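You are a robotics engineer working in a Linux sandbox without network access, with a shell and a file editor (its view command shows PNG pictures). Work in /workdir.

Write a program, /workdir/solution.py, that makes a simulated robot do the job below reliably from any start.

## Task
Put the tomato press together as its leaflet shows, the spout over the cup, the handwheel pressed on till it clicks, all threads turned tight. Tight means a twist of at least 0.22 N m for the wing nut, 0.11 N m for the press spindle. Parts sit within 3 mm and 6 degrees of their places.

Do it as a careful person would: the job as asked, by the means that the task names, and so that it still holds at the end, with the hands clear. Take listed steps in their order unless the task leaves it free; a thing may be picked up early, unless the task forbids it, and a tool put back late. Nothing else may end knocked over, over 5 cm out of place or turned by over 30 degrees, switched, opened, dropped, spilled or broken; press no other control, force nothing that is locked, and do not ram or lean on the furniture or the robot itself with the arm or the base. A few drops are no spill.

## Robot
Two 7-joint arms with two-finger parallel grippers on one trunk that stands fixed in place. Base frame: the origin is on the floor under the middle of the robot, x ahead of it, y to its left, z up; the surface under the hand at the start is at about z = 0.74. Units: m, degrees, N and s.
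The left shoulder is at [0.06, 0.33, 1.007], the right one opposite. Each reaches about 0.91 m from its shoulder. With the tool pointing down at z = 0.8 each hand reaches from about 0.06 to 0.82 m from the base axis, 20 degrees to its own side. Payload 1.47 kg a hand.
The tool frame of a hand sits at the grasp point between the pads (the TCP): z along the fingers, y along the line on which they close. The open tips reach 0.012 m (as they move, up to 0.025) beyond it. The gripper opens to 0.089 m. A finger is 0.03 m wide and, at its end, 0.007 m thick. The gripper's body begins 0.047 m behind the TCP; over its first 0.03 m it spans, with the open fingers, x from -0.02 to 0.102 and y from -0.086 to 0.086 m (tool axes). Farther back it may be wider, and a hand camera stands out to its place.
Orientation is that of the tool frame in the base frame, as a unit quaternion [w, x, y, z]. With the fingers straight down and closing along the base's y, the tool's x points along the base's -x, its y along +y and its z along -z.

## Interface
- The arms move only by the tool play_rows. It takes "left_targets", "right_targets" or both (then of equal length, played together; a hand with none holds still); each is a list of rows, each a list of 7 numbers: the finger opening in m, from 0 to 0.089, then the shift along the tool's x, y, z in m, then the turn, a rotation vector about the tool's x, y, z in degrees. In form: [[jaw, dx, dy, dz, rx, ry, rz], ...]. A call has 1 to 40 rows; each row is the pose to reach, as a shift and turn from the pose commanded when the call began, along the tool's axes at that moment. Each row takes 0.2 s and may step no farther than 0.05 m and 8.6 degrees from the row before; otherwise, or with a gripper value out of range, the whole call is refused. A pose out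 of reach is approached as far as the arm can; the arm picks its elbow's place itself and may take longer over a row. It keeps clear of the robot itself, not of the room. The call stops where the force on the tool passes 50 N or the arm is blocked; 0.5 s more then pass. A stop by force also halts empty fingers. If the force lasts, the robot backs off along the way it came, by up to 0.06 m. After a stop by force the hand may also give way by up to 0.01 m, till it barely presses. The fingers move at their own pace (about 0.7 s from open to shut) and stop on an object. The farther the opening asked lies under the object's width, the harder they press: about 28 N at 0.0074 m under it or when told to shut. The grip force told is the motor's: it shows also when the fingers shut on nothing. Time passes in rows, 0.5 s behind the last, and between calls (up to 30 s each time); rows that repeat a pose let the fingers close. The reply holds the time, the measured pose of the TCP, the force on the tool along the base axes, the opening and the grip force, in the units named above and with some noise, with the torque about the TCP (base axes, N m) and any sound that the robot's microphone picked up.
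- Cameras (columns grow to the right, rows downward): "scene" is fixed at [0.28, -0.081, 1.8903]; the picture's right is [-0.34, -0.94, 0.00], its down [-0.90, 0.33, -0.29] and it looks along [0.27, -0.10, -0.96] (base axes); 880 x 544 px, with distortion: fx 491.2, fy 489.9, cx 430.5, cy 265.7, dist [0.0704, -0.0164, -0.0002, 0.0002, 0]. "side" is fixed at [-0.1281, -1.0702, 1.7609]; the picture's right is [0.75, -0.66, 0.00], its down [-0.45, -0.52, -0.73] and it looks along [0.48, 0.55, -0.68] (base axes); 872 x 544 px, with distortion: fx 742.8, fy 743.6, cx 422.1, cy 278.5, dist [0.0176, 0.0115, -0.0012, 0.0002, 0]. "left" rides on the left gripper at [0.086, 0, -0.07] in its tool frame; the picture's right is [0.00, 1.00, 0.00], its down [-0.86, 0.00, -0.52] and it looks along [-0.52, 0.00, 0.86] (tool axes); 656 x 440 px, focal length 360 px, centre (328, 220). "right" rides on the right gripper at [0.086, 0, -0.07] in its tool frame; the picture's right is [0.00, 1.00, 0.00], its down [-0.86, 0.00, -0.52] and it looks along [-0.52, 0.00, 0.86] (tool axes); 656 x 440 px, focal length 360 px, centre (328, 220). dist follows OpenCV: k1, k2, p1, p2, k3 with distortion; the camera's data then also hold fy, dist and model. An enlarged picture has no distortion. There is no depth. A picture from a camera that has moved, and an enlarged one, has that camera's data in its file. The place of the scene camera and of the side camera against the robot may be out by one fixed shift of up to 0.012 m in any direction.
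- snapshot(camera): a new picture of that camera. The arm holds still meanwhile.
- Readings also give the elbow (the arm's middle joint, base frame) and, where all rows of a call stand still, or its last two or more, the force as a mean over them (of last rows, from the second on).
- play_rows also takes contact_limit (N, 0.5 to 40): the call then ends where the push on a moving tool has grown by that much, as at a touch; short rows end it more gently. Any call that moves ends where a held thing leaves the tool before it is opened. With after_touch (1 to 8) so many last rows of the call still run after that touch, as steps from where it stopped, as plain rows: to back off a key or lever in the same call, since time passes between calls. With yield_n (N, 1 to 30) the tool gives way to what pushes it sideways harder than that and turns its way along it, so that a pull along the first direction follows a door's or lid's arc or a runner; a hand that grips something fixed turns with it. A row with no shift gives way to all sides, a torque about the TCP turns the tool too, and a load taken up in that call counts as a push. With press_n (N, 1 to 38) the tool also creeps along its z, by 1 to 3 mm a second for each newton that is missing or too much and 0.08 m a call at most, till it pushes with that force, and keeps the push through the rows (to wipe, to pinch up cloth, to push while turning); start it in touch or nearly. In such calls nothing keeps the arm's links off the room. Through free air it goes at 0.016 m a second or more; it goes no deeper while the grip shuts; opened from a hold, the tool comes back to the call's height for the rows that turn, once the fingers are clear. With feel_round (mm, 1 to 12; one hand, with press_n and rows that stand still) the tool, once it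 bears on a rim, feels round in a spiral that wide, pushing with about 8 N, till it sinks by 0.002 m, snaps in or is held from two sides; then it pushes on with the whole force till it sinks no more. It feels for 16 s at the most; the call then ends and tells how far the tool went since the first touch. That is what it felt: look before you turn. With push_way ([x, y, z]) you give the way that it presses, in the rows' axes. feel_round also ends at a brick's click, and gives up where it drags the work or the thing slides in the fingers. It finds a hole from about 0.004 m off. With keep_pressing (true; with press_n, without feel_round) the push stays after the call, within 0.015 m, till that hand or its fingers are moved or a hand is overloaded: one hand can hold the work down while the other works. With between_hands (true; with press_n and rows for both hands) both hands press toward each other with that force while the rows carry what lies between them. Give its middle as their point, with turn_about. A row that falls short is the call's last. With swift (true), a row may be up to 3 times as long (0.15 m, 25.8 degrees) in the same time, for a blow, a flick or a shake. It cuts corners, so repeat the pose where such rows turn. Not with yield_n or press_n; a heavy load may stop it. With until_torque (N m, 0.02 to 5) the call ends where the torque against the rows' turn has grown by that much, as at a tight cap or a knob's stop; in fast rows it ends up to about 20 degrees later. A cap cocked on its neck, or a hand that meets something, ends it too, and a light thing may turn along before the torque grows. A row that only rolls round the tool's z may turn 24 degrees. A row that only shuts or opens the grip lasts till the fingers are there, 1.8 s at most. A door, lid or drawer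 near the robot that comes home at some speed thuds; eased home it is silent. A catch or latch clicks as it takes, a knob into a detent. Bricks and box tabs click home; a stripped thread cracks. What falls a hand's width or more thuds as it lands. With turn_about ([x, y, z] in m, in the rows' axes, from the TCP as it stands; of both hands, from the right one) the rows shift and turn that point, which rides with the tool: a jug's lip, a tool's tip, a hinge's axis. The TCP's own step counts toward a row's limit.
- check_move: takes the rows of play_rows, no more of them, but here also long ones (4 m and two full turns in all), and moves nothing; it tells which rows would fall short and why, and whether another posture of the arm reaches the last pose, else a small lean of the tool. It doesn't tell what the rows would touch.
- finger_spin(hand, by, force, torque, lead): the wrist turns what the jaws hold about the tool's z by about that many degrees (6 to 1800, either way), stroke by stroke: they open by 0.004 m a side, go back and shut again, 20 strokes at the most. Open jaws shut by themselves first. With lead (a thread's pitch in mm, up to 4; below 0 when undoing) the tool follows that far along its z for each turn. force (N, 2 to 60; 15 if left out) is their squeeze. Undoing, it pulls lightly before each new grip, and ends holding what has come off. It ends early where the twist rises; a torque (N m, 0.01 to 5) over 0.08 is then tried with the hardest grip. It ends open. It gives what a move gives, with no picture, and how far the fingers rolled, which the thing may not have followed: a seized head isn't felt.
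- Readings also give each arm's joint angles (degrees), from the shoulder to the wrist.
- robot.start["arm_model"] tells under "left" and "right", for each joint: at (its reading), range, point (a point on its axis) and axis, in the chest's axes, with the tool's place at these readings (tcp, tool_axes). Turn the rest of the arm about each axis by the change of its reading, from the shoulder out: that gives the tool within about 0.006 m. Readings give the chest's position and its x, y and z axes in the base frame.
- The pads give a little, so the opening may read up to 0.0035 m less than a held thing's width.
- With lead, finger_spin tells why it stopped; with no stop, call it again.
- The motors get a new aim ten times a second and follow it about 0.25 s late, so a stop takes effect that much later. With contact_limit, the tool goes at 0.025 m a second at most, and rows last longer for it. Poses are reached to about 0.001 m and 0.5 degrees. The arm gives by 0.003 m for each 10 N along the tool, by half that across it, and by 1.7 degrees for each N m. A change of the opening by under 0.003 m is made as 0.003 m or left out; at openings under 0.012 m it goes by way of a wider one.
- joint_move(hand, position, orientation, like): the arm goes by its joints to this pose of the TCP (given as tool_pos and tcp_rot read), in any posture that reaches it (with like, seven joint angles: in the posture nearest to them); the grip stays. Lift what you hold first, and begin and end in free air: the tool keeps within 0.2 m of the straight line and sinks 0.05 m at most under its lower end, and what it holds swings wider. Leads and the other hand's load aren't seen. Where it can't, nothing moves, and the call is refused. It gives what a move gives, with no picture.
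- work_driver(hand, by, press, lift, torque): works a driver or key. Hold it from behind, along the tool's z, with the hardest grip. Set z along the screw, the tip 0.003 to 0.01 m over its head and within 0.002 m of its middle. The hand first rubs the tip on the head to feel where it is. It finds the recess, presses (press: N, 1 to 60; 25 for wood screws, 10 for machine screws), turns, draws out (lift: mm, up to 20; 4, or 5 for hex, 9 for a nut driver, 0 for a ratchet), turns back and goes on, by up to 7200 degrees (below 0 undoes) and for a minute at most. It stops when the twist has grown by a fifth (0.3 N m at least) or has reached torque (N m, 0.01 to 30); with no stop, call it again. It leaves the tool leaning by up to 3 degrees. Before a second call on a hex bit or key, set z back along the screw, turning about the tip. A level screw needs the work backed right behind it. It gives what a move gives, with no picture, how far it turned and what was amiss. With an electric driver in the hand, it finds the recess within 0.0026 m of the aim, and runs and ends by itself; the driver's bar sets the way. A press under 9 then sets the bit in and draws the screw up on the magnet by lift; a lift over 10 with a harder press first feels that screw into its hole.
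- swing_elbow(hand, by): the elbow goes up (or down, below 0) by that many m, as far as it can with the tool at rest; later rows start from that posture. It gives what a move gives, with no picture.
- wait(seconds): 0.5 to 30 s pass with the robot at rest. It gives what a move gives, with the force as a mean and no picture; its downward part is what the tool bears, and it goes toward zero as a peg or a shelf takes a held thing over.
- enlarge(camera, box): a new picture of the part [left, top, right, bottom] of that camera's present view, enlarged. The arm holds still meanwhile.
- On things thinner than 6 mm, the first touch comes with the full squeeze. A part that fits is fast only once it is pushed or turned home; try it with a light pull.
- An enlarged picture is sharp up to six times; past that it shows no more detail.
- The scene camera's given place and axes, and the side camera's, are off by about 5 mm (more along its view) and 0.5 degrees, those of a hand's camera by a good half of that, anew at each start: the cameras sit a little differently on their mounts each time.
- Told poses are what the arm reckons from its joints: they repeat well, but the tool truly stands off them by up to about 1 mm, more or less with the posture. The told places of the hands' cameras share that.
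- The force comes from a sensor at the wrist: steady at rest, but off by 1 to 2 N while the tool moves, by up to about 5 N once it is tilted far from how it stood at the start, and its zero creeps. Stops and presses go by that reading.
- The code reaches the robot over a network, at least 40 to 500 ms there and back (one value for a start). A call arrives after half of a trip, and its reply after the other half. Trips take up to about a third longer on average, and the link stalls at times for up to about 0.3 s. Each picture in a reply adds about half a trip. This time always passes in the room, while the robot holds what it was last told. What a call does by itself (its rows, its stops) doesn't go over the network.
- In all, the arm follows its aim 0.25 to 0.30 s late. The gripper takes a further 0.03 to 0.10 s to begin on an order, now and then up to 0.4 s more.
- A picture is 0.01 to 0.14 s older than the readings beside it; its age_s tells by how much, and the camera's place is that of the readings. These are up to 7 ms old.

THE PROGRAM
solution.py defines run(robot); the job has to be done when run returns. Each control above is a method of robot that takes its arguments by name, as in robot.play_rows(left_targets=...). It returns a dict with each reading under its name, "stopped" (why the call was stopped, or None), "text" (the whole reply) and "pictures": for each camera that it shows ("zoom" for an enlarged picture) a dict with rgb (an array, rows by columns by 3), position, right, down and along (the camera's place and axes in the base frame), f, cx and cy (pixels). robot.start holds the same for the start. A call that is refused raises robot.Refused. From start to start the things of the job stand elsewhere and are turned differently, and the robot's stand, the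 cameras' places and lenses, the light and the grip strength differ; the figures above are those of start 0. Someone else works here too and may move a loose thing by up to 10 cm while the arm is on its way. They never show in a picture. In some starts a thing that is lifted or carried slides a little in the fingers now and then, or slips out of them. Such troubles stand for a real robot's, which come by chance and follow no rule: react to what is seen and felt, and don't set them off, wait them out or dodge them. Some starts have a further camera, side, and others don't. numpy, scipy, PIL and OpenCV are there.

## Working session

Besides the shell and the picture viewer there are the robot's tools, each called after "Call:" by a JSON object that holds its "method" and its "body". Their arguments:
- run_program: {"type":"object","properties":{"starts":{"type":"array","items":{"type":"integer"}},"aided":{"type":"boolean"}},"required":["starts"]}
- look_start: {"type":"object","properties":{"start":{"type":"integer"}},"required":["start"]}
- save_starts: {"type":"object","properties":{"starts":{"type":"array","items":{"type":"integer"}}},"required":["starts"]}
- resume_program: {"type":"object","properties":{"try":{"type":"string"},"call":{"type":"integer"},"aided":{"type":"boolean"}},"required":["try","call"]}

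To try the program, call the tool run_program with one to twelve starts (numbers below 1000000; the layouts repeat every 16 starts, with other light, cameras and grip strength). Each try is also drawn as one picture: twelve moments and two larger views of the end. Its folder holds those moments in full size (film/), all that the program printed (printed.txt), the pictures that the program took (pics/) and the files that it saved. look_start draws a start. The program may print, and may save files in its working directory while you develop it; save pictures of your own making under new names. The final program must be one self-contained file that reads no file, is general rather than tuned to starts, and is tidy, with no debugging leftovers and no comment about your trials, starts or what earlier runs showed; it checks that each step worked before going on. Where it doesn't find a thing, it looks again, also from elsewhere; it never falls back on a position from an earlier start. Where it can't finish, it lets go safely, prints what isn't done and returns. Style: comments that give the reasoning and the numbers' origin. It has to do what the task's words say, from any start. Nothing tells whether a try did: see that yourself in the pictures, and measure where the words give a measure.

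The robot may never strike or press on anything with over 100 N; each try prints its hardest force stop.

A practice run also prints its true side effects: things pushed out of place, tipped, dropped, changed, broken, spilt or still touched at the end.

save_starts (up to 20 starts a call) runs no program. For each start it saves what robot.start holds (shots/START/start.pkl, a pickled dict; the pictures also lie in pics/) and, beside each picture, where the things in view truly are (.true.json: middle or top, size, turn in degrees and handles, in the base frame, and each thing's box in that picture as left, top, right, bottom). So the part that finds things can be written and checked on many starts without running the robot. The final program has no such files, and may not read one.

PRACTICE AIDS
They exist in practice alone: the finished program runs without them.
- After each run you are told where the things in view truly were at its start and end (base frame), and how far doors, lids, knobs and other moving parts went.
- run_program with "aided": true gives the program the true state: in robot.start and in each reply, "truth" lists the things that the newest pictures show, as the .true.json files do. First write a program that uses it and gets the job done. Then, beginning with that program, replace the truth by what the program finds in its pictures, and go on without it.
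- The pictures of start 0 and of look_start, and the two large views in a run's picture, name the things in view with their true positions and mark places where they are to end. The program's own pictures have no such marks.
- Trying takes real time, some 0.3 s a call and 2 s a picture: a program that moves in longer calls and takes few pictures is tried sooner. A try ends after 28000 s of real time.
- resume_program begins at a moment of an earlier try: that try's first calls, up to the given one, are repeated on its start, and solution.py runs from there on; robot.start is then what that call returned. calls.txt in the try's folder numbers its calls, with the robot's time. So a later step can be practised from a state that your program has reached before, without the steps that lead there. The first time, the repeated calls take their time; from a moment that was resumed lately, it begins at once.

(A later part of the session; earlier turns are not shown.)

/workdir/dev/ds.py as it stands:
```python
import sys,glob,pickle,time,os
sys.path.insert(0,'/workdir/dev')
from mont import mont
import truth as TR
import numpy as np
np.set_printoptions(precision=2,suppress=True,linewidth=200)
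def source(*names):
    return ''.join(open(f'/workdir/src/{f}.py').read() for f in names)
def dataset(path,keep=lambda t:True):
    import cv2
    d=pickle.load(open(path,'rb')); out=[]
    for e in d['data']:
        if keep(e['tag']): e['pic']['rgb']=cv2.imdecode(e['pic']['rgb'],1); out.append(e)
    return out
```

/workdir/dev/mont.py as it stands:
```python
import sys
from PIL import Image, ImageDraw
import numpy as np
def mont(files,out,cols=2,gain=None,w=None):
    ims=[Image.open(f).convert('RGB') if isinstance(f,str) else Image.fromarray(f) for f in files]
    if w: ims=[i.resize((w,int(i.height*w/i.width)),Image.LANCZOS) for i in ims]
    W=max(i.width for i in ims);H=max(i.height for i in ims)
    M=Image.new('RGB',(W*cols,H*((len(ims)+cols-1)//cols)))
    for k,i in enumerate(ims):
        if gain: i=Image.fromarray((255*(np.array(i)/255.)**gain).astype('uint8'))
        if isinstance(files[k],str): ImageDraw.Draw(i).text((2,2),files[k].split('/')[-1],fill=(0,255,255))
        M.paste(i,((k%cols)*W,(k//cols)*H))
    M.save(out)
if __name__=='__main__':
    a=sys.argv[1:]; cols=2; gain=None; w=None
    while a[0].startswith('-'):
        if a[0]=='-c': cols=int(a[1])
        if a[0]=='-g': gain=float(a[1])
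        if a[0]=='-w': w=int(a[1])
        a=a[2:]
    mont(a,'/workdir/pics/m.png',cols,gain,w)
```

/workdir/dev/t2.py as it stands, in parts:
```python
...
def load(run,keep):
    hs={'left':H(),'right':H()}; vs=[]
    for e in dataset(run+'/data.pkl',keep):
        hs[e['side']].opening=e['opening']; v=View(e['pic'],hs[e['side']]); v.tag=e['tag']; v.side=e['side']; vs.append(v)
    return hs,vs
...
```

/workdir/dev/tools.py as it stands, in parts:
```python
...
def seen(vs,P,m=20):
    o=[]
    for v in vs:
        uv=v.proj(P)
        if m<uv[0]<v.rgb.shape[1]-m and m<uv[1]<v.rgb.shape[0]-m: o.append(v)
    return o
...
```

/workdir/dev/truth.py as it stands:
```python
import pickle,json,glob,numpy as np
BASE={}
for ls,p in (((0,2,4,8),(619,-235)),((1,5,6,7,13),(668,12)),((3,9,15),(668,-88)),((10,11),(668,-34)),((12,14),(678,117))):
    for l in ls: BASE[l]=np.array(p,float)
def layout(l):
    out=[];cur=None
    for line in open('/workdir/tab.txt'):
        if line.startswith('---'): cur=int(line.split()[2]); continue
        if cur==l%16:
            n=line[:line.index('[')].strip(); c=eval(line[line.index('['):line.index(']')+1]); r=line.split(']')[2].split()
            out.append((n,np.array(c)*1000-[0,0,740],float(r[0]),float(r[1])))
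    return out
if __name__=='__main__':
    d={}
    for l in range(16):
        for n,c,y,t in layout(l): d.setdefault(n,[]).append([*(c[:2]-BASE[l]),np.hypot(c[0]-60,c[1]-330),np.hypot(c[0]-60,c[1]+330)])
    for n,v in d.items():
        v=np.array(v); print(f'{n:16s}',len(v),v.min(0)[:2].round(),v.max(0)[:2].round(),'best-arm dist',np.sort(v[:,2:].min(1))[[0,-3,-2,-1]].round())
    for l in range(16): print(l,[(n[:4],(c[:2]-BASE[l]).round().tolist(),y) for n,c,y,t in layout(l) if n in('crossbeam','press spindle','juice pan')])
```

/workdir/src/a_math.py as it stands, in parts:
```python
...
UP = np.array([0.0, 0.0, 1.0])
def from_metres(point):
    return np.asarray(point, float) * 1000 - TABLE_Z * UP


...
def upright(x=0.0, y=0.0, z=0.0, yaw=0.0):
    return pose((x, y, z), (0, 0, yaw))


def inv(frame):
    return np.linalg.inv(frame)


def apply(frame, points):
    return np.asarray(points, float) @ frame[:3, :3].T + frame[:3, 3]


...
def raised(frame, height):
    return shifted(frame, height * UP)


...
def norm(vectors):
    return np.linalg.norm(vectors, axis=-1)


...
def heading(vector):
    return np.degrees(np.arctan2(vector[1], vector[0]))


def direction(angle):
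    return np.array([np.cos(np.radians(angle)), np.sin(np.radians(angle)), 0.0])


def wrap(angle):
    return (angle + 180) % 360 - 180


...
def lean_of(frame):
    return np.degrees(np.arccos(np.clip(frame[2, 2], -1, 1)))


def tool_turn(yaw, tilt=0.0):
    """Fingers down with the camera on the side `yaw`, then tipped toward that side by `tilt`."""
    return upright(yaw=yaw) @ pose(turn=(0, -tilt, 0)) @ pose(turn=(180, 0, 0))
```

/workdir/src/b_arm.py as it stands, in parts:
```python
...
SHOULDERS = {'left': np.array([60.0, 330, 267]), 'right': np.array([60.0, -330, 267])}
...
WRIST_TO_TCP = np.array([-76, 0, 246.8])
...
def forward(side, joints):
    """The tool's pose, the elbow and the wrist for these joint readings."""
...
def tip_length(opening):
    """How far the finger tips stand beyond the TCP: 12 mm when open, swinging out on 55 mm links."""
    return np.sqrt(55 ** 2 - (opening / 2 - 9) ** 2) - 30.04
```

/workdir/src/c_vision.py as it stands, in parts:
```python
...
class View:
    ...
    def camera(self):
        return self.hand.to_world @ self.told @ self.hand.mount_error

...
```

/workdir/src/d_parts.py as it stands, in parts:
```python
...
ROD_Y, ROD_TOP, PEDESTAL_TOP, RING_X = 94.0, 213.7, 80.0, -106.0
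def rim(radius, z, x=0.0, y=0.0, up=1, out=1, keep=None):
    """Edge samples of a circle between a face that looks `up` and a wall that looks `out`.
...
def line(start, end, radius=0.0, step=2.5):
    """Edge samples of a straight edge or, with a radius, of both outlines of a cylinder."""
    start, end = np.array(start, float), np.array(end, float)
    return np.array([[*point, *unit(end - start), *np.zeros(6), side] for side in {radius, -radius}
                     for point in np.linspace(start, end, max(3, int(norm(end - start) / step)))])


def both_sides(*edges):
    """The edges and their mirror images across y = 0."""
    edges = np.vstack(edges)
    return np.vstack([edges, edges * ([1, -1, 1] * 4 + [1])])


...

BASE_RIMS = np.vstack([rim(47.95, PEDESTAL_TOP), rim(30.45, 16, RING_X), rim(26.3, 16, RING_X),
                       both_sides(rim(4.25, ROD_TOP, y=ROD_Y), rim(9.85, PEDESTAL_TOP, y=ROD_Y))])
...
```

View /workdir/pics/m.png

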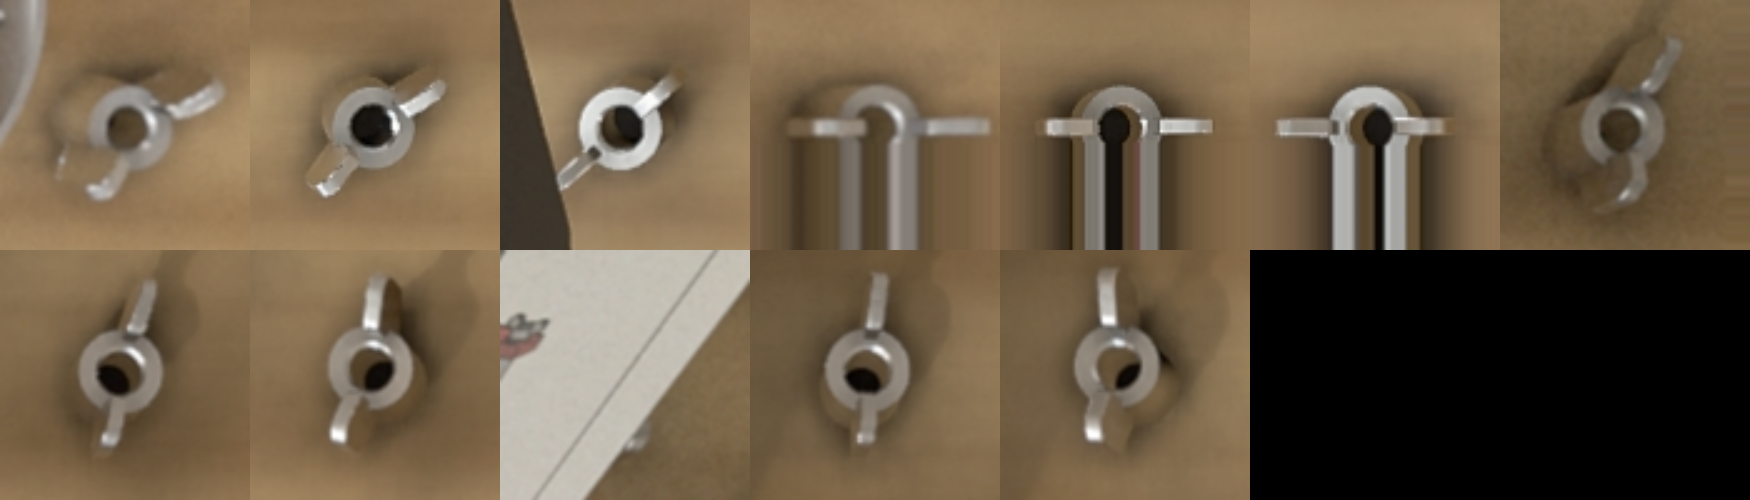

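```bash
cd /workdir
cat >> src/b_arm.py <<'E'
def gripper_balls(opening, reach):
    """The gripper as balls (x, y, z, radius) in the tool frame, with its finger tips at z = `reach`."""
    pad, balls = opening / 2, []
    for side in (1, -1):
        # The finger is a plate of 30 x 40 x 7 mm with a rib on its back; thin links lead to the knuckle.
        for behind, x in itertools.product((1, 8, 16, 24, 32, 39), (-14, -7, 0, 7, 14)):
            back = 11 if abs(x) < 8 and behind > 1 else 6
            balls += [(x, side * (pad + y), reach - behind, 1) for y in (1, back)]
        links = ((8, 44), (10, 56), (18, 50), (26, 57), (34, 66), (35, 78), (20, 86))
        balls += [(0, side * (pad + y), reach - behind, 8) for y, behind in links]
    for z, x, y in itertools.product((-57, -75, -95, -115, -135), (-1, 1), range(-40, 41, 16)):
        balls.append((x * (13 - (z + 57) * 0.18), y, z, 10))
    balls += [(-41, 0, z, 18) for z in (-107, -91)]                        # the box opposite the camera
    balls += [(87, 0, -78, 21), (70, 0, -95, 9), (58, 0, -103, 9), (46, 0, -111, 9)]  # the camera and its stalk
    balls += [(0, 0, z, 44) for z in range(-160, -270, -25)]               # flange and wrist housing
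    return np.array(balls, float)


def arm_balls(tool, elbow, wrist):
    """The wrist and the forearm as balls in the frame of their arguments."""
    housing = apply(tool, (0, 0, -WRIST_TO_TCP[2]))
    centres = np.vstack([np.linspace(housing, wrist, 3)[1:], np.linspace(wrist, elbow, 10)[1:]])
    return np.hstack([centres, np.full((len(centres), 1), 58.0)])


E
python3 - <<'E'
s=open('/workdir/src/d_parts.py').read()
s=s[:s.index("BASE_RIMS =")]
s+='''def disc(radius, low, high, x=0.0, y=0.0, bore=-1e3):
    """A solid is its pose, its half sizes, the radius that widens its footprint and that of its bore."""
    return upright(x, y, (low + high) / 2), (0, 0, (high - low) / 2), radius, bore


def block(xs, ys, zs, frame=np.eye(4)):
    corners = np.array([xs, ys, zs], float)
    return frame @ pose(corners.mean(1)), abs(corners[:, 1] - corners[:, 0]) / 2, 0.0, -1e3


@dataclass
class Grip:
    tool: np.ndarray     # the tool's pose in the part's frame
    width: float         # what the jaws read when they hold
    gap: float           # their opening on the way in
    cost: float
    final: bool          # good enough to mount the part with, not just to move it over the table


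def pinches(places, width, gap, depths, tilts=range(0, 51, 10), final_tilt=50, cost=0.0, across=(0, 6, 11)):
    """Grips that close along y at each of `places`.

    Tilting about the closing axis leaves the pads flat on the part and adds reach. The place is met
    by a point `depth` behind the tips; for low parts it lies `across` toward the corner that dips."""
    return [Grip(place @ tool_turn(0, tilt) @ pose((np.sign(tilt) * aside, 0, depth - tip_length(width))), width, gap,
                 cost + abs(tilt) / 50 + aside / 20 + rank / 2, abs(tilt) <= final_tilt)
            for place, tilt, (rank, depth), aside in itertools.product(places, tilts, enumerate(depths), across)
            if tilt or not aside]


def lying(lean, z, height):
    """A rest pose that leans by `lean` and has the point z of the part's axis `height` over the table."""
    return pose(height * UP, (0, lean, 0)) @ upright(z=-z)


@dataclass
class Kind:
    name: str
    edges: np.ndarray
    face: np.ndarray                 # samples on faces that look up, to check the colour
    paint: str
    solids: list
    grips: list = field(default_factory=list)
    repeat: int = 0                  # it looks the same after this turn about its axis; 0 for a round part
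    rests: tuple = (np.eye(4),)      # how it may rest, the usual way first
    score: float = 0.5               # least correlation to count as found; look-alikes stay below
    count: int = 1

    def __post_init__(self):
        self.middle = (self.edges[:, :3].min(0) + self.edges[:, :3].max(0)) / 2 * UP
        self.radius = norm(self.edges[:, :3] - self.middle).max()


BASE = Kind('base', np.vstack([
    rim(47.95, PEDESTAL_TOP), rim(30.45, 16, RING_X), rim(26.3, 16, RING_X),
    both_sides(rim(4.25, ROD_TOP, y=ROD_Y), rim(9.85, PEDESTAL_TOP, y=ROD_Y), *(
        line((*a, 9), (*b, 9), step=6) for a, b in (((55.5, 0), (55.5, 98)), ((36, 118), (-38, 118)),
                                                    ((-54, 111), (-135, 40)), ((-140.5, 26), (-140.5, 0)))))]),
    rim(30, PEDESTAL_TOP), 'red',
    [block((-50, 56), (-118, 118), (0, 10)), block((-95, 0), (-100, 100), (0, 10)), disc(45, 0, 16, -98),
     disc(48, 0, PEDESTAL_TOP), *(disc(r, 0, top, y=y) for r, top in ((10, 80), (5.2, ROD_TOP)) for y in (ROD_Y, -ROD_Y))],
    repeat=360, score=0.25)
# The leaflet is an A3 sheet on a stand that leans back by 30 degrees; its origin is on its lower edge.
LEAFLET = Kind('leaflet', both_sides(line((0, 0, 1), (0, 208, 1), step=8), line((2, 210, 4), (25, 210, 44))),
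               line((10, -180, 18), (10, 180, 18), step=10), 'grey',
               [block((0, 140), (-214, 214), (-100, 325), pose(turn=(0, 30, 0))), block((0, 230), (-214, 214), (0, 60),
                                                                                    upright(35))], repeat=360, score=0.3)
RACK = Kind('rack', np.vstack([
    both_sides(line((-97, 49.7, 21.5), (97, 49.7, 21.5), step=6), line((99.3, 0, 21.5), (99.3, 48, 21.5), step=6),
               line((-99.3, 0, 21.5), (-99.3, 48, 21.5), step=6), rim(12.5, 33.3, -54.5, 27)),
    rim(8.4, 21.5, 70, -25), rim(5.5, 21.5, 12, -25), rim(9, 125.5, 15.5, 28), rim(9, 125.5, 72.5, 28)]),
    rim(9, 33.3, -54.5, 27), 'grey',
    [block((-100, 100), (-50, 50), (0, 22)), *(block((-74, -35), (y - 5.5, y + 5.5), (0, 31)) for y in (27, -27))],
    repeat=360, score=0.35)

CUP = Kind('cup', np.vstack([rim(28, 60), rim(26.25, 60)]), rim(27.1, 60), 'grey', [disc(28, 0, 60)],
           pinches([upright(z=48)], 56, 72, (14, 8)))
SIEVE = Kind('sieve', np.vstack([rim(29, 21), rim(22, 21)]), rim(25.5, 21), 'grey', [disc(29, 16, 21), disc(24, 0, 16)],
             pinches([upright(z=18.5)], 58, 72, (7,)))
PAN = Kind('pan', np.vstack([*(rim(r, 22, keep=lambda x, y: x > -70) for r in (74.75, 71.75)), both_sides(
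    rim(6, 3, y=ROD_Y), line((-100, 13.5, 22), (-76, 13.5, 22)), line((-100, 10.5, 22), (-76, 10.5, 22)),
    line((14, 82, 3), (14, 107, 3)), line((-14, 82, 3), (-14, 107, 3)), line((-13, 108, 3), (13, 108, 3)))]),
    rim(40, 3), 'grey',
    [disc(74.75, 0, 22, bore=71.75), disc(72, 0, 3), block((-100, -73), (-13.5, 13.5), (0, 22)),
     block((-14, 14), (-108, 108), (0, 3)), *(disc(4.7, 0, 8, *(60 * direction(a))[:2]) for a in range(45, 360, 90))],
    pinches([upright(-91, 0, 12, yaw) for yaw in (0, 180)], 27, 38, (9.5, 7), (0, 10), across=(0,))
    + pinches([upright(yaw=a) @ upright(0, y, 13) for a in range(0, 360, 15) for y in (72.5, -72.5)], 4.5, 13, (8,),
              (0, 10), -1, 1.0, (0,)),
    repeat=360, score=0.42)
TRAY = Kind('tray', np.vstack([rim(56, 18), rim(53.75, 18)]), rim(47, 4), 'grey',
            [disc(56, 0, 18, bore=53.5), disc(56, 0, 4)],
            pinches([upright(0, y, 13.5) for y in (53.7, -53.7)], 4.6, 13, (7, 5), (0, 10, 20), across=(0, 6)))
BASKET = Kind('basket', np.vstack([rim(51.5, 72), rim(49, 72)]), rim(50.25, 72), 'grey', [disc(51.5, 0, 72, bore=49)],
              pinches([upright(0, y, 59) for y in (49.1, -49.1)], 4.8, 14, (16,), (0, 10, 20, 30), across=(0,)))
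PLATE = Kind('plate', np.vstack([rim(11, 83), rim(6.5, 83), rim(47, 4.5)[::2]]), rim(35, 6), 'red',
             [disc(47, 0, 6), disc(11, 0, 83)], pinches([upright(z=76)], 22, 36, (14, 7)))
PAD = Kind('pad', np.vstack([rim(12, 17.5), rim(13, 7, up=-1), line((0, 0, 8), (0, 0, 16), 13, 1.5)]), rim(5, 15), 'yellow',
           [disc(13, 7, 17.5), disc(5, 0, 7)], pinches([upright(z=12)], 26, 38, (7, 5), range(-50, 51, 10)),
           rests=(np.eye(4), lying(49, 12, 13.2)), score=0.4)
TUBE = Kind('tube', np.vstack([rim(9, 104), rim(6.5, 104)]), rim(7.7, 104), 'grey', [disc(9, 0, 104)],
            pinches([upright(z=94)], 18, 30, (14,), across=(0,)), rests=(upright(z=21.5),), score=0.62, count=2)
BEAM = Kind('crossbeam', both_sides(
    line((16, 0, 16), (16, 110, 16), step=4), line((-16, 0, 16), (-16, 110, 16), step=4),
    line((-14, 112, 16), (14, 112, 16)), rim(5.45, 16, y=ROD_Y), rim(8.25, 16, keep=lambda x, y: y > 0)),
    line((0, 20, 16), (0, 80, 16), 9), 'red', [block((-16, 16), (-112, 112), (0, 16))],
    pinches([upright(z=9, yaw=90)], 32, 44, (7,), (0, 10, 20), across=(0, 6))
    + [grip for y in (0, 20, -20, 40, -40, 55, -55) for roll in (0, 5, -5, 10, -10, 15, -15) if y or roll
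       for grip in pinches([upright(0, y, 9 + abs(roll) / 5, 90) @ pose(turn=(roll, 0, 0))], 32, 44, (6,), range(0, 51, 10),
                           -1, (y / 35) ** 2 + (roll / 7) ** 2)],
    repeat=180, score=0.48)
WASHER = Kind('washer', np.vstack([rim(12.5, 2.5), rim(5.5, 2.5)]), rim(9, 2.5), 'grey', [disc(12.5, 0, 2.5)],
              pinches([upright(z=1.25)], 25, 36, (5,), (0, 10, 20, 30), across=(11,)), rests=(upright(z=30.8),), count=2)
NUT = Kind('wing nut', np.vstack([*(rim(r, 11.7, keep=lambda x, y: abs(y) > 2.4) for r in (10, 6.25)), both_sides(
    *(line((12 * s, 1.8, 21), (19 * s, 1.8, 21), step=1.2) for s in (1, -1)))]), rim(8.1, 11.7), 'grey',
    [disc(10, 0, 11.7), block((-21, 21), (-2, 2), (3, 22))],
    pinches([upright(z=8)], 20, 32, (6, 4), final_tilt=0)
    + pinches([upright(z=8, yaw=a) for a in (20, -20, 40, -40)], 20, 40, (6, 4), final_tilt=-1, cost=1.0),
    repeat=180, score=0.45, count=2)
SPINDLE = Kind('spindle', np.vstack([
    rim(15, 56), rim(15, 44, up=-1), rim(4.5, 69), rim(6.5, 0, up=-1), line((0, 0, 45), (0, 0, 55), 15, 1.5),
    line((0, 0, 58), (0, 0, 67), 5.5, 1.5), line((0, 0, 2), (0, 0, 42), 7.5)]), line((0, 0, 5), (0, 0, 60)), 'grey',
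    [disc(8, 0, 44), disc(15, 44, 56), disc(5.5, 56, 69)],
    pinches([upright(z=50)], 30, 44, (9, 6), range(-80, 81, 10), 50), rests=(lying(80, 50, 15.8),), score=0.31)
WHEEL = Kind('handwheel', np.vstack([*(rim(39.5, 5.5) + np.eye(13)[12] * side for side in (5.5, -5.5)),
                                     rim(13.5, 25), rim(10.5, 28.2)]), rim(39.5, 11), 'grey',
             [disc(45, 0, 11, bore=34), disc(40, 0, 8), disc(13.5, 0, 28.2)], pinches([upright(z=19)], 27, 39, (8, 6)))
# The more telling shapes come first, so that what they cover is not taken for one of the later ones.
LOOSE_KINDS = (PAN, TRAY, BASKET, WHEEL, PLATE, BEAM, CUP, SIEVE, TUBE, WASHER, PAD, SPINDLE, NUT)


@dataclass(eq=False)
class Part:
    kind: Kind
    pose: np.ndarray
    mounted: bool = False

    @property
    def middle(self):
        return apply(self.pose, self.kind.middle)


'''
open('/workdir/src/d_parts.py','w').write(s)
E
cat > src/e_plan.py <<'E'
# ---------------------------------------------------------------------------------------------
# Planning. Once the base is found, the world frame is its frame: x away from the robot, y along
# the line of the rods.
# ---------------------------------------------------------------------------------------------
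WORK_AREA = np.array([350, 570])   # half sizes of this job's share of the bench
# The table, the wall behind it, and room for whatever the neighbours keep on either side.
ROOM = [block((-380, 400), (-2000, 580), (-100, 0)), block((390, 600), (-2000, 2000), (0, 1500)),
        block((-200, 400), (590, 2000), (0, 130)), block((130, 400), (-2000, -610), (0, 330))]


class Obstacles:
    def __init__(self, parts, solids=()):
        solids = [*solids, *((part.pose @ solid[0], *solid[1:]) for part in parts for solid in part.kind.solids)]
        frames, self.half, self.radius, self.bore = (np.array(column, float) for column in zip(*solids))
        self.frames = inv(frames)

    def clearance(self, balls):
        """The least distance between any of the balls (x, y, z, radius) and any solid."""
        local = self.frames[:, :3, :3] @ balls[:, :3].T + self.frames[:, :3, 3:]
        x, y, z = (abs(local) - self.half[..., None]).transpose(1, 0, 2)

        def combined(a, b):
            return np.hypot(np.maximum(a, 0), np.maximum(b, 0)) + np.minimum(np.maximum(a, b), 0)

        across = np.maximum(combined(x, y) - self.radius[:, None], self.bore[:, None] - np.hypot(x, y))
        return (combined(across, z) - balls[:, 3]).min()


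def placed_balls(frame, balls):
    return np.hstack([apply(frame, balls[:, :3]), balls[:, 3:]])


def outline_balls(kind):
    """Points on the part's solids, close enough together for the margins kept while carrying."""
    points = []
    for frame, (x, y, z), radius, _ in kind.solids:
        if radius:
            ring = [radius * direction(a) for a in np.linspace(0, 360, int(radius / 2) + 6, endpoint=False)]
        else:
            ring = [(a, b, 0) for a in np.linspace(-x, x, int(x / 7) + 2) for b in np.linspace(-y, y, int(y / 7) + 2)]
        points += [apply(frame, ring + height * UP) for height in np.linspace(-z, z, int(z / 12) + 2)]
    return np.pad(np.vstack(points), ((0, 0), (0, 1)))


@dataclass
class Move:
    cost: float
    hand: 'Hand'
    grip: Grip
    start: np.ndarray    # the part's pose when taken and when put down, each turned about
    goal: np.ndarray     # its own axis the way that suits the hand


def alike(kind, frame):
    """All the poses in which the part is the same as at `frame`, in steps of 15 degrees for round ones."""
    return [frame @ upright(yaw=yaw) for yaw in range(0, 360, kind.repeat or 15)]


def easiest(hand, kind, grip, frames, opening, hover, others, budget):
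    """Of the poses `frames` of a part, the one where the hand holds it most easily: (cost, pose) or None."""
    ranked = []
    for frame in frames:
        tool = frame @ grip.tool
        slack = min(hand.reach_left(tool), hand.reach_left(raised(tool, hover)))
        twist = abs(hand.twist(tool))
        if slack > 2 and twist < 150 and tool[2, 2] < -0.5:
            ranked.append((4 * (1 + tool[2, 2]) + max(0, 1 - slack / 25) ** 2 + (twist / 200) ** 2, frame))
    gripper, best = gripper_balls(opening, tip_length(grip.width)), None
    table = Obstacles([], ROOM)
    for cost, frame in sorted(ranked, key=lambda entry: entry[0]):
        if cost >= budget:
            break
        tool = frame @ grip.tool
        balls = placed_balls(tool, gripper)
        # The table and the part itself are known to a few tenths of a mm; other things deserve a wider berth.
        if table.clearance(balls) < 1 or Obstacles([Part(kind, frame)]).clearance(balls) < 0.7:
            continue
        room = others.clearance(balls)
        joints = hand.posture(tool) if room > 1 else None
        if joints is None:
            continue
        arm_room = others.clearance(hand.arm_balls(joints))
        cost += 2 * max(0, 1 - room / 8) ** 2 + 2 * max(0, 1 - arm_room / 30) ** 2
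        if arm_room > 5 and cost < budget:
            best, budget = (cost, frame), cost
    return best


def plan_move(hands, part, goals, hover, others, final):
    """The easiest way for one hand to take the part and lower it from `hover` above one of `goals`, or None."""
    kind, best = part.kind, None
    obstacles = Obstacles(others)
    starts, goals = alike(kind, part.pose), [frame for goal in goals for frame in alike(kind, goal)]
    for grip, hand in itertools.product(sorted(kind.grips, key=lambda grip: grip.cost), hands):
        budget = (best.cost if best else 20) - grip.cost
        if budget <= 0 or final and not grip.final:
            continue
        take = easiest(hand, kind, grip, starts, grip.gap, 30, obstacles, budget)
        put = take and easiest(hand, kind, grip, goals, grip.width + RELEASE, hover, obstacles, budget - take[0])
        if put:
            best = Move(grip.cost + take[0] + put[0], hand, grip, take[1], put[1])
    return best


def plan_stopover(hands, part, goal, hover, others):
    """A move to a free spot of the table from where the part can be mounted, or None.

    It serves to change hands, or to trade a cramped or far-reaching grip for a proper one."""
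    kind, rest = part.kind, part.kind.rests[0]
    obstacles, outline = Obstacles(others), outline_balls(kind)
    round_from_above = not kind.repeat and lean_of(rest) < 1
    spots = []
    for x, y, yaw in itertools.product(range(-320, -60, 30), range(-450, 451, 30),
                                       [0] if round_from_above else range(0, kind.repeat or 360, 45)):
        spot = upright(x, y, 0, yaw) @ rest
        balls = placed_balls(spot, outline)
        if (abs(balls[:, :2]) < WORK_AREA).all():
            room = obstacles.clearance(balls * (1, 1, 0, 1) + (0, 0, 5, 0))
            if room > 15:
                spots.append((max(0, 60 - room) / 20 + np.hypot(x + 220, y) / 200, spot))
    best = None
    for cost, spot in sorted(spots, key=lambda entry: entry[0])[:60]:
        onward = plan_move(hands, Part(kind, spot), [goal], hover, others, True)
        there = onward and plan_move(hands, part, [spot], 30, others, False)
        if there:
            there.cost += cost + onward.cost
            best = there if best is None or there.cost < best.cost else best
        if best and cost > best.cost - 1 or there and onward.cost < 1.5:
            break
    return best


RELEASE = 6.0   # the jaws open by this much to let go


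E
cat > src/f_hand.py <<'E'
class Trouble(Exception):
    """Something did not go as planned; the message says what was seen."""


class Hand:
    """One arm with its gripper and camera. Its poses are in the world frame."""

    def __init__(self, robot, side):
        self.robot, self.side = robot, side
        self.to_world = np.eye(4)       # from the frame that this arm's readings are in
        self.mount_error = np.eye(4)    # from the camera's true pose to its told one
        self.table_colour = np.zeros(3)
        self.jaws = 89.0                # the opening asked for
        self.load = np.zeros((0, 4))    # what it holds, as balls in the tool frame
        self.read(robot.start)

    def read(self, reply):
        def reading(name):
            return np.array(reply[f'{self.side}_{name}'], float)

        self.told = pose(from_metres(reading('tool_pos')), Rotation.from_quat(np.roll(reading('tcp_rot'), -1)).as_matrix())
        self.joints, self.opening = reading('joint angles'), float(reading('width')) * 1000
        self.force, self.torque = reading('ft_force'), reading('ft_torque')
        self.reply = reply
        return reply.get('stopped')

    @property
    def pose(self):
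        return self.to_world @ self.told

    @property
    def shoulder(self):
        return apply(self.to_world, SHOULDERS[self.side])

    def reach_left(self, tool):
        return reach_left(self.side, inv(self.to_world) @ tool)

    def posture(self, tool):
        return posture(self.side, inv(self.to_world) @ tool)

    def bearing(self, point):
        return heading(point - self.shoulder)

    def twist(self, tool):
        """About what the last joint has to turn by; it ends at 175, where the camera faces the shoulder."""
        return wrap(heading(tool[:3, 1]) + 90 - self.bearing(tool[:3, 3]))

    def arm_balls(self, joints):
        return placed_balls(self.to_world, arm_balls(*forward(self.side, joints)))

E
cat > dev/t6.py <<'E'
import sys; sys.path.insert(0,'/workdir/dev')
from ds import *
exec(source('a_math','b_arm','c_vision','d_parts','e_plan','f_hand'))
K={'juice cup':CUP,'seed sieve':SIEVE,'juice pan':PAN,'drain tray':TRAY,'press basket':BASKET,'pressing plate':PLATE,'thrust pad':PAD,'spacer tube':TUBE,'crossbeam':BEAM,'washer':WASHER,'wing nut':NUT,'press spindle':SPINDLE,'handwheel':WHEEL}
class R: start=pickle.load(open('shots/0/start.pkl','rb'))
def world(l):
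    B=TR.BASE[l]-([8,0] if l in(12,14) else 0); hs=[Hand(R,'left'),Hand(R,'right')]
    for h in hs: h.to_world=upright(*-B)
    P=[Part(BASE,np.eye(4)),Part(LEAFLET,upright(163,85))]
    for n,c,y,t in TR.layout(l):
        k=K[n]; x,yy=c[:2]-B; F=upright(x,yy)@k.rests[0]
        if k is PAN: F=upright(x,yy,0,y+90)@upright(12.5)
        if k is BEAM: F=upright(x,yy,0,y+90)
        if k is NUT: F=upright(x,yy,0,y)
        if k is SPINDLE: F=upright(x,yy,0,y-90)@upright(15)@k.rests[0]
        if k is PAD and t: F=upright(x,yy,0,-113)@k.rests[1]
        P.append(Part(k,F))
        if k is WASHER: ry=y+90
    m=np.mean([p.pose[:3,3] for p in P if p.kind is WASHER],0); P.append(Part(RACK,upright(m[0],m[1],0,ry)@upright(54.5)))
    return hs,P
ST=[(CUP,upright(-106,0,10),6),(SIEVE,upright(-106,0,54),16),(BEAM,None,0),(PAN,upright(z=80),134),(TRAY,upright(z=83),20),(BASKET,upright(z=87),15),(PLATE,upright(z=87),72),(PAD,upright(z=163),7),(TUBE,upright(0,94,83),131),(TUBE,upright(0,-94,83),131),(BEAM,upright(z=187),27),(WASHER,upright(0,94,208),6),(WASHER,upright(0,-94,208),6),(NUT,upright(0,94,207),7),(NUT,upright(0,-94,207),7),(SPINDLE,upright(z=195),8),(WHEEL,upright(z=236),13)]
def d(m):
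    t=m.start@m.grip.tool; return '%s%.1f/t%d'%(m.hand.side[0],m.cost,180-lean_of(t))
for l in map(int,sys.argv[1:]):
    hs,P=world(l); t=time.time(); o=f'{l}:'
    for k,g,e in ST:
        p=[p for p in P if p.kind is k and not p.mounted][0]; oth=[q for q in P if q is not p]; t1=time.time()
        gg=upright(z=187) if g is None else g
        gs=[gg@upright(yaw=a) for a in range(0,180,15)] if k is NUT else [gg]
        m=None if g is None else plan_move(hs,p,gs,e+10,oth,True); o+=' '+k.name[:4]+':'
        if m is None:
            m=plan_stopover(hs,p,gg,e+10,oth)
            if m is None: o+='NOSTOP'
            else:
                o+=d(m)+('[y%d r%d]'%(m.grip.tool[1,3],np.degrees(np.arcsin(m.grip.tool[2,1]))) if k is BEAM else '')+'>'; p.pose=m.goal; m=None if g is None else plan_move(hs,p,gs,e+10,oth,True)
        if g is not None: o+=d(m) if m else 'NONE'; p.pose=g; p.mounted=True
        if time.time()-t1>4: o+='(%ds)'%(time.time()-t1)
    print(o,flush=True)
E
export OMP_NUM_THREADS=1 OPENBLAS_NUM_THREADS=1; (timeout 500 python3 dev/t6.py 0 1 > /tmp/a & timeout 500 python3 dev/t6.py 7 12 > /tmp/b; wait; cat /tmp/a /tmp/b)
```

```text
0: cup:r0.0/t0 siev:r0.5/t0 cros:r1.4/t0[y-20 r0]> pan:r0.0/t0 tray:NOSTOPNONE(15s) bask:r0.0/t0 plat:r0.0/t0 pad:r0.3/t0 tube:r0.0/t0 tube:r0.0/t0 cros:r0.3/t0 wash:NOSTOPNONE wash:NOSTOPNONE wing:r4.5/t30>r2.0/t0(4s) wing:r7.1/t39>r2.0/t0(5s) spin:r3.3/t40 hand:r1.6/t0
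1: cup:l0.0/t0 siev:l0.5/t0 cros:r6.1/t39[y-23 r0]> pan:l0.0/t0 tray:NOSTOPNONE(14s) bask:l0.0/t0 plat:r0.3/t9 pad:r0.6/t9 tube:r1.7/t30 tube:r0.4/t9 cros:NOSTOPNONE wash:NOSTOPNONE wash:NOSTOPNONE wing:l2.2/t0 wing:r6.9/t50>r2.0/t0(5s) spin:r3.5/t39 hand:r2.8/t20
7: cup:l0.0/t0 siev:l0.5/t0 cros:NOSTOP(20s) pan:l0.0/t0 tray:NOSTOPNONE(17s) bask:l0.0/t0 plat:r0.3/t9 pad:r0.6/t9 tube:r1.7/t30 tube:r0.4/t9 cros:NOSTOPNONE wash:NOSTOPNONE wash:NOSTOPNONE wing:r2.3/t0>l2.0/t0 wing:r2.1/t0 spin:r3.3/t40 hand:r3.5/t30
12: cup:l0.0/t0 siev:l0.5/t0 cros:NOSTOP(20s) pan:l0.0/t0 tray:NOSTOPNONE(15s) bask:l0.0/t0 plat:l0.9/t20 pad:r3.0/t8 tube:l1.1/t20 tube:r0.9/t20 cros:NOSTOPNONE(22s) wash:NOSTOPNONE wash:NOSTOPNONE wing:r2.2/t0>l2.0/t0 wing:NOSTOPNONE spin:r3.4/t40 hand:r3.6/t30
```

```bash
cd /workdir; ls; ls src dev; wc -l src/*.py
```

```text
dev
pics
runs
shots
solution.py
src
start0
tab.py
tab.txt
dev:
__pycache__
corr0_right.npy
ds.py
e1.py
e2.py
e3.py
e4.py
e5.py
e6.py
e9.py
kin.py
kin0.py
lg.sh
lib0.py
m1.py
m2.py
mont.py
t1.py
t2.py
t3.py
t4.py
t5.py
t6.py
tools.py
truth.py

src:
a_math.py
b_arm.py
c_vision.py
d_parts.py
e_plan.py
f_hand.py
   84 src/a_math.py
   95 src/b_arm.py
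  187 src/c_vision.py
  177 src/d_parts.py
  135 src/e_plan.py
   50 src/f_hand.py
  728 total
```

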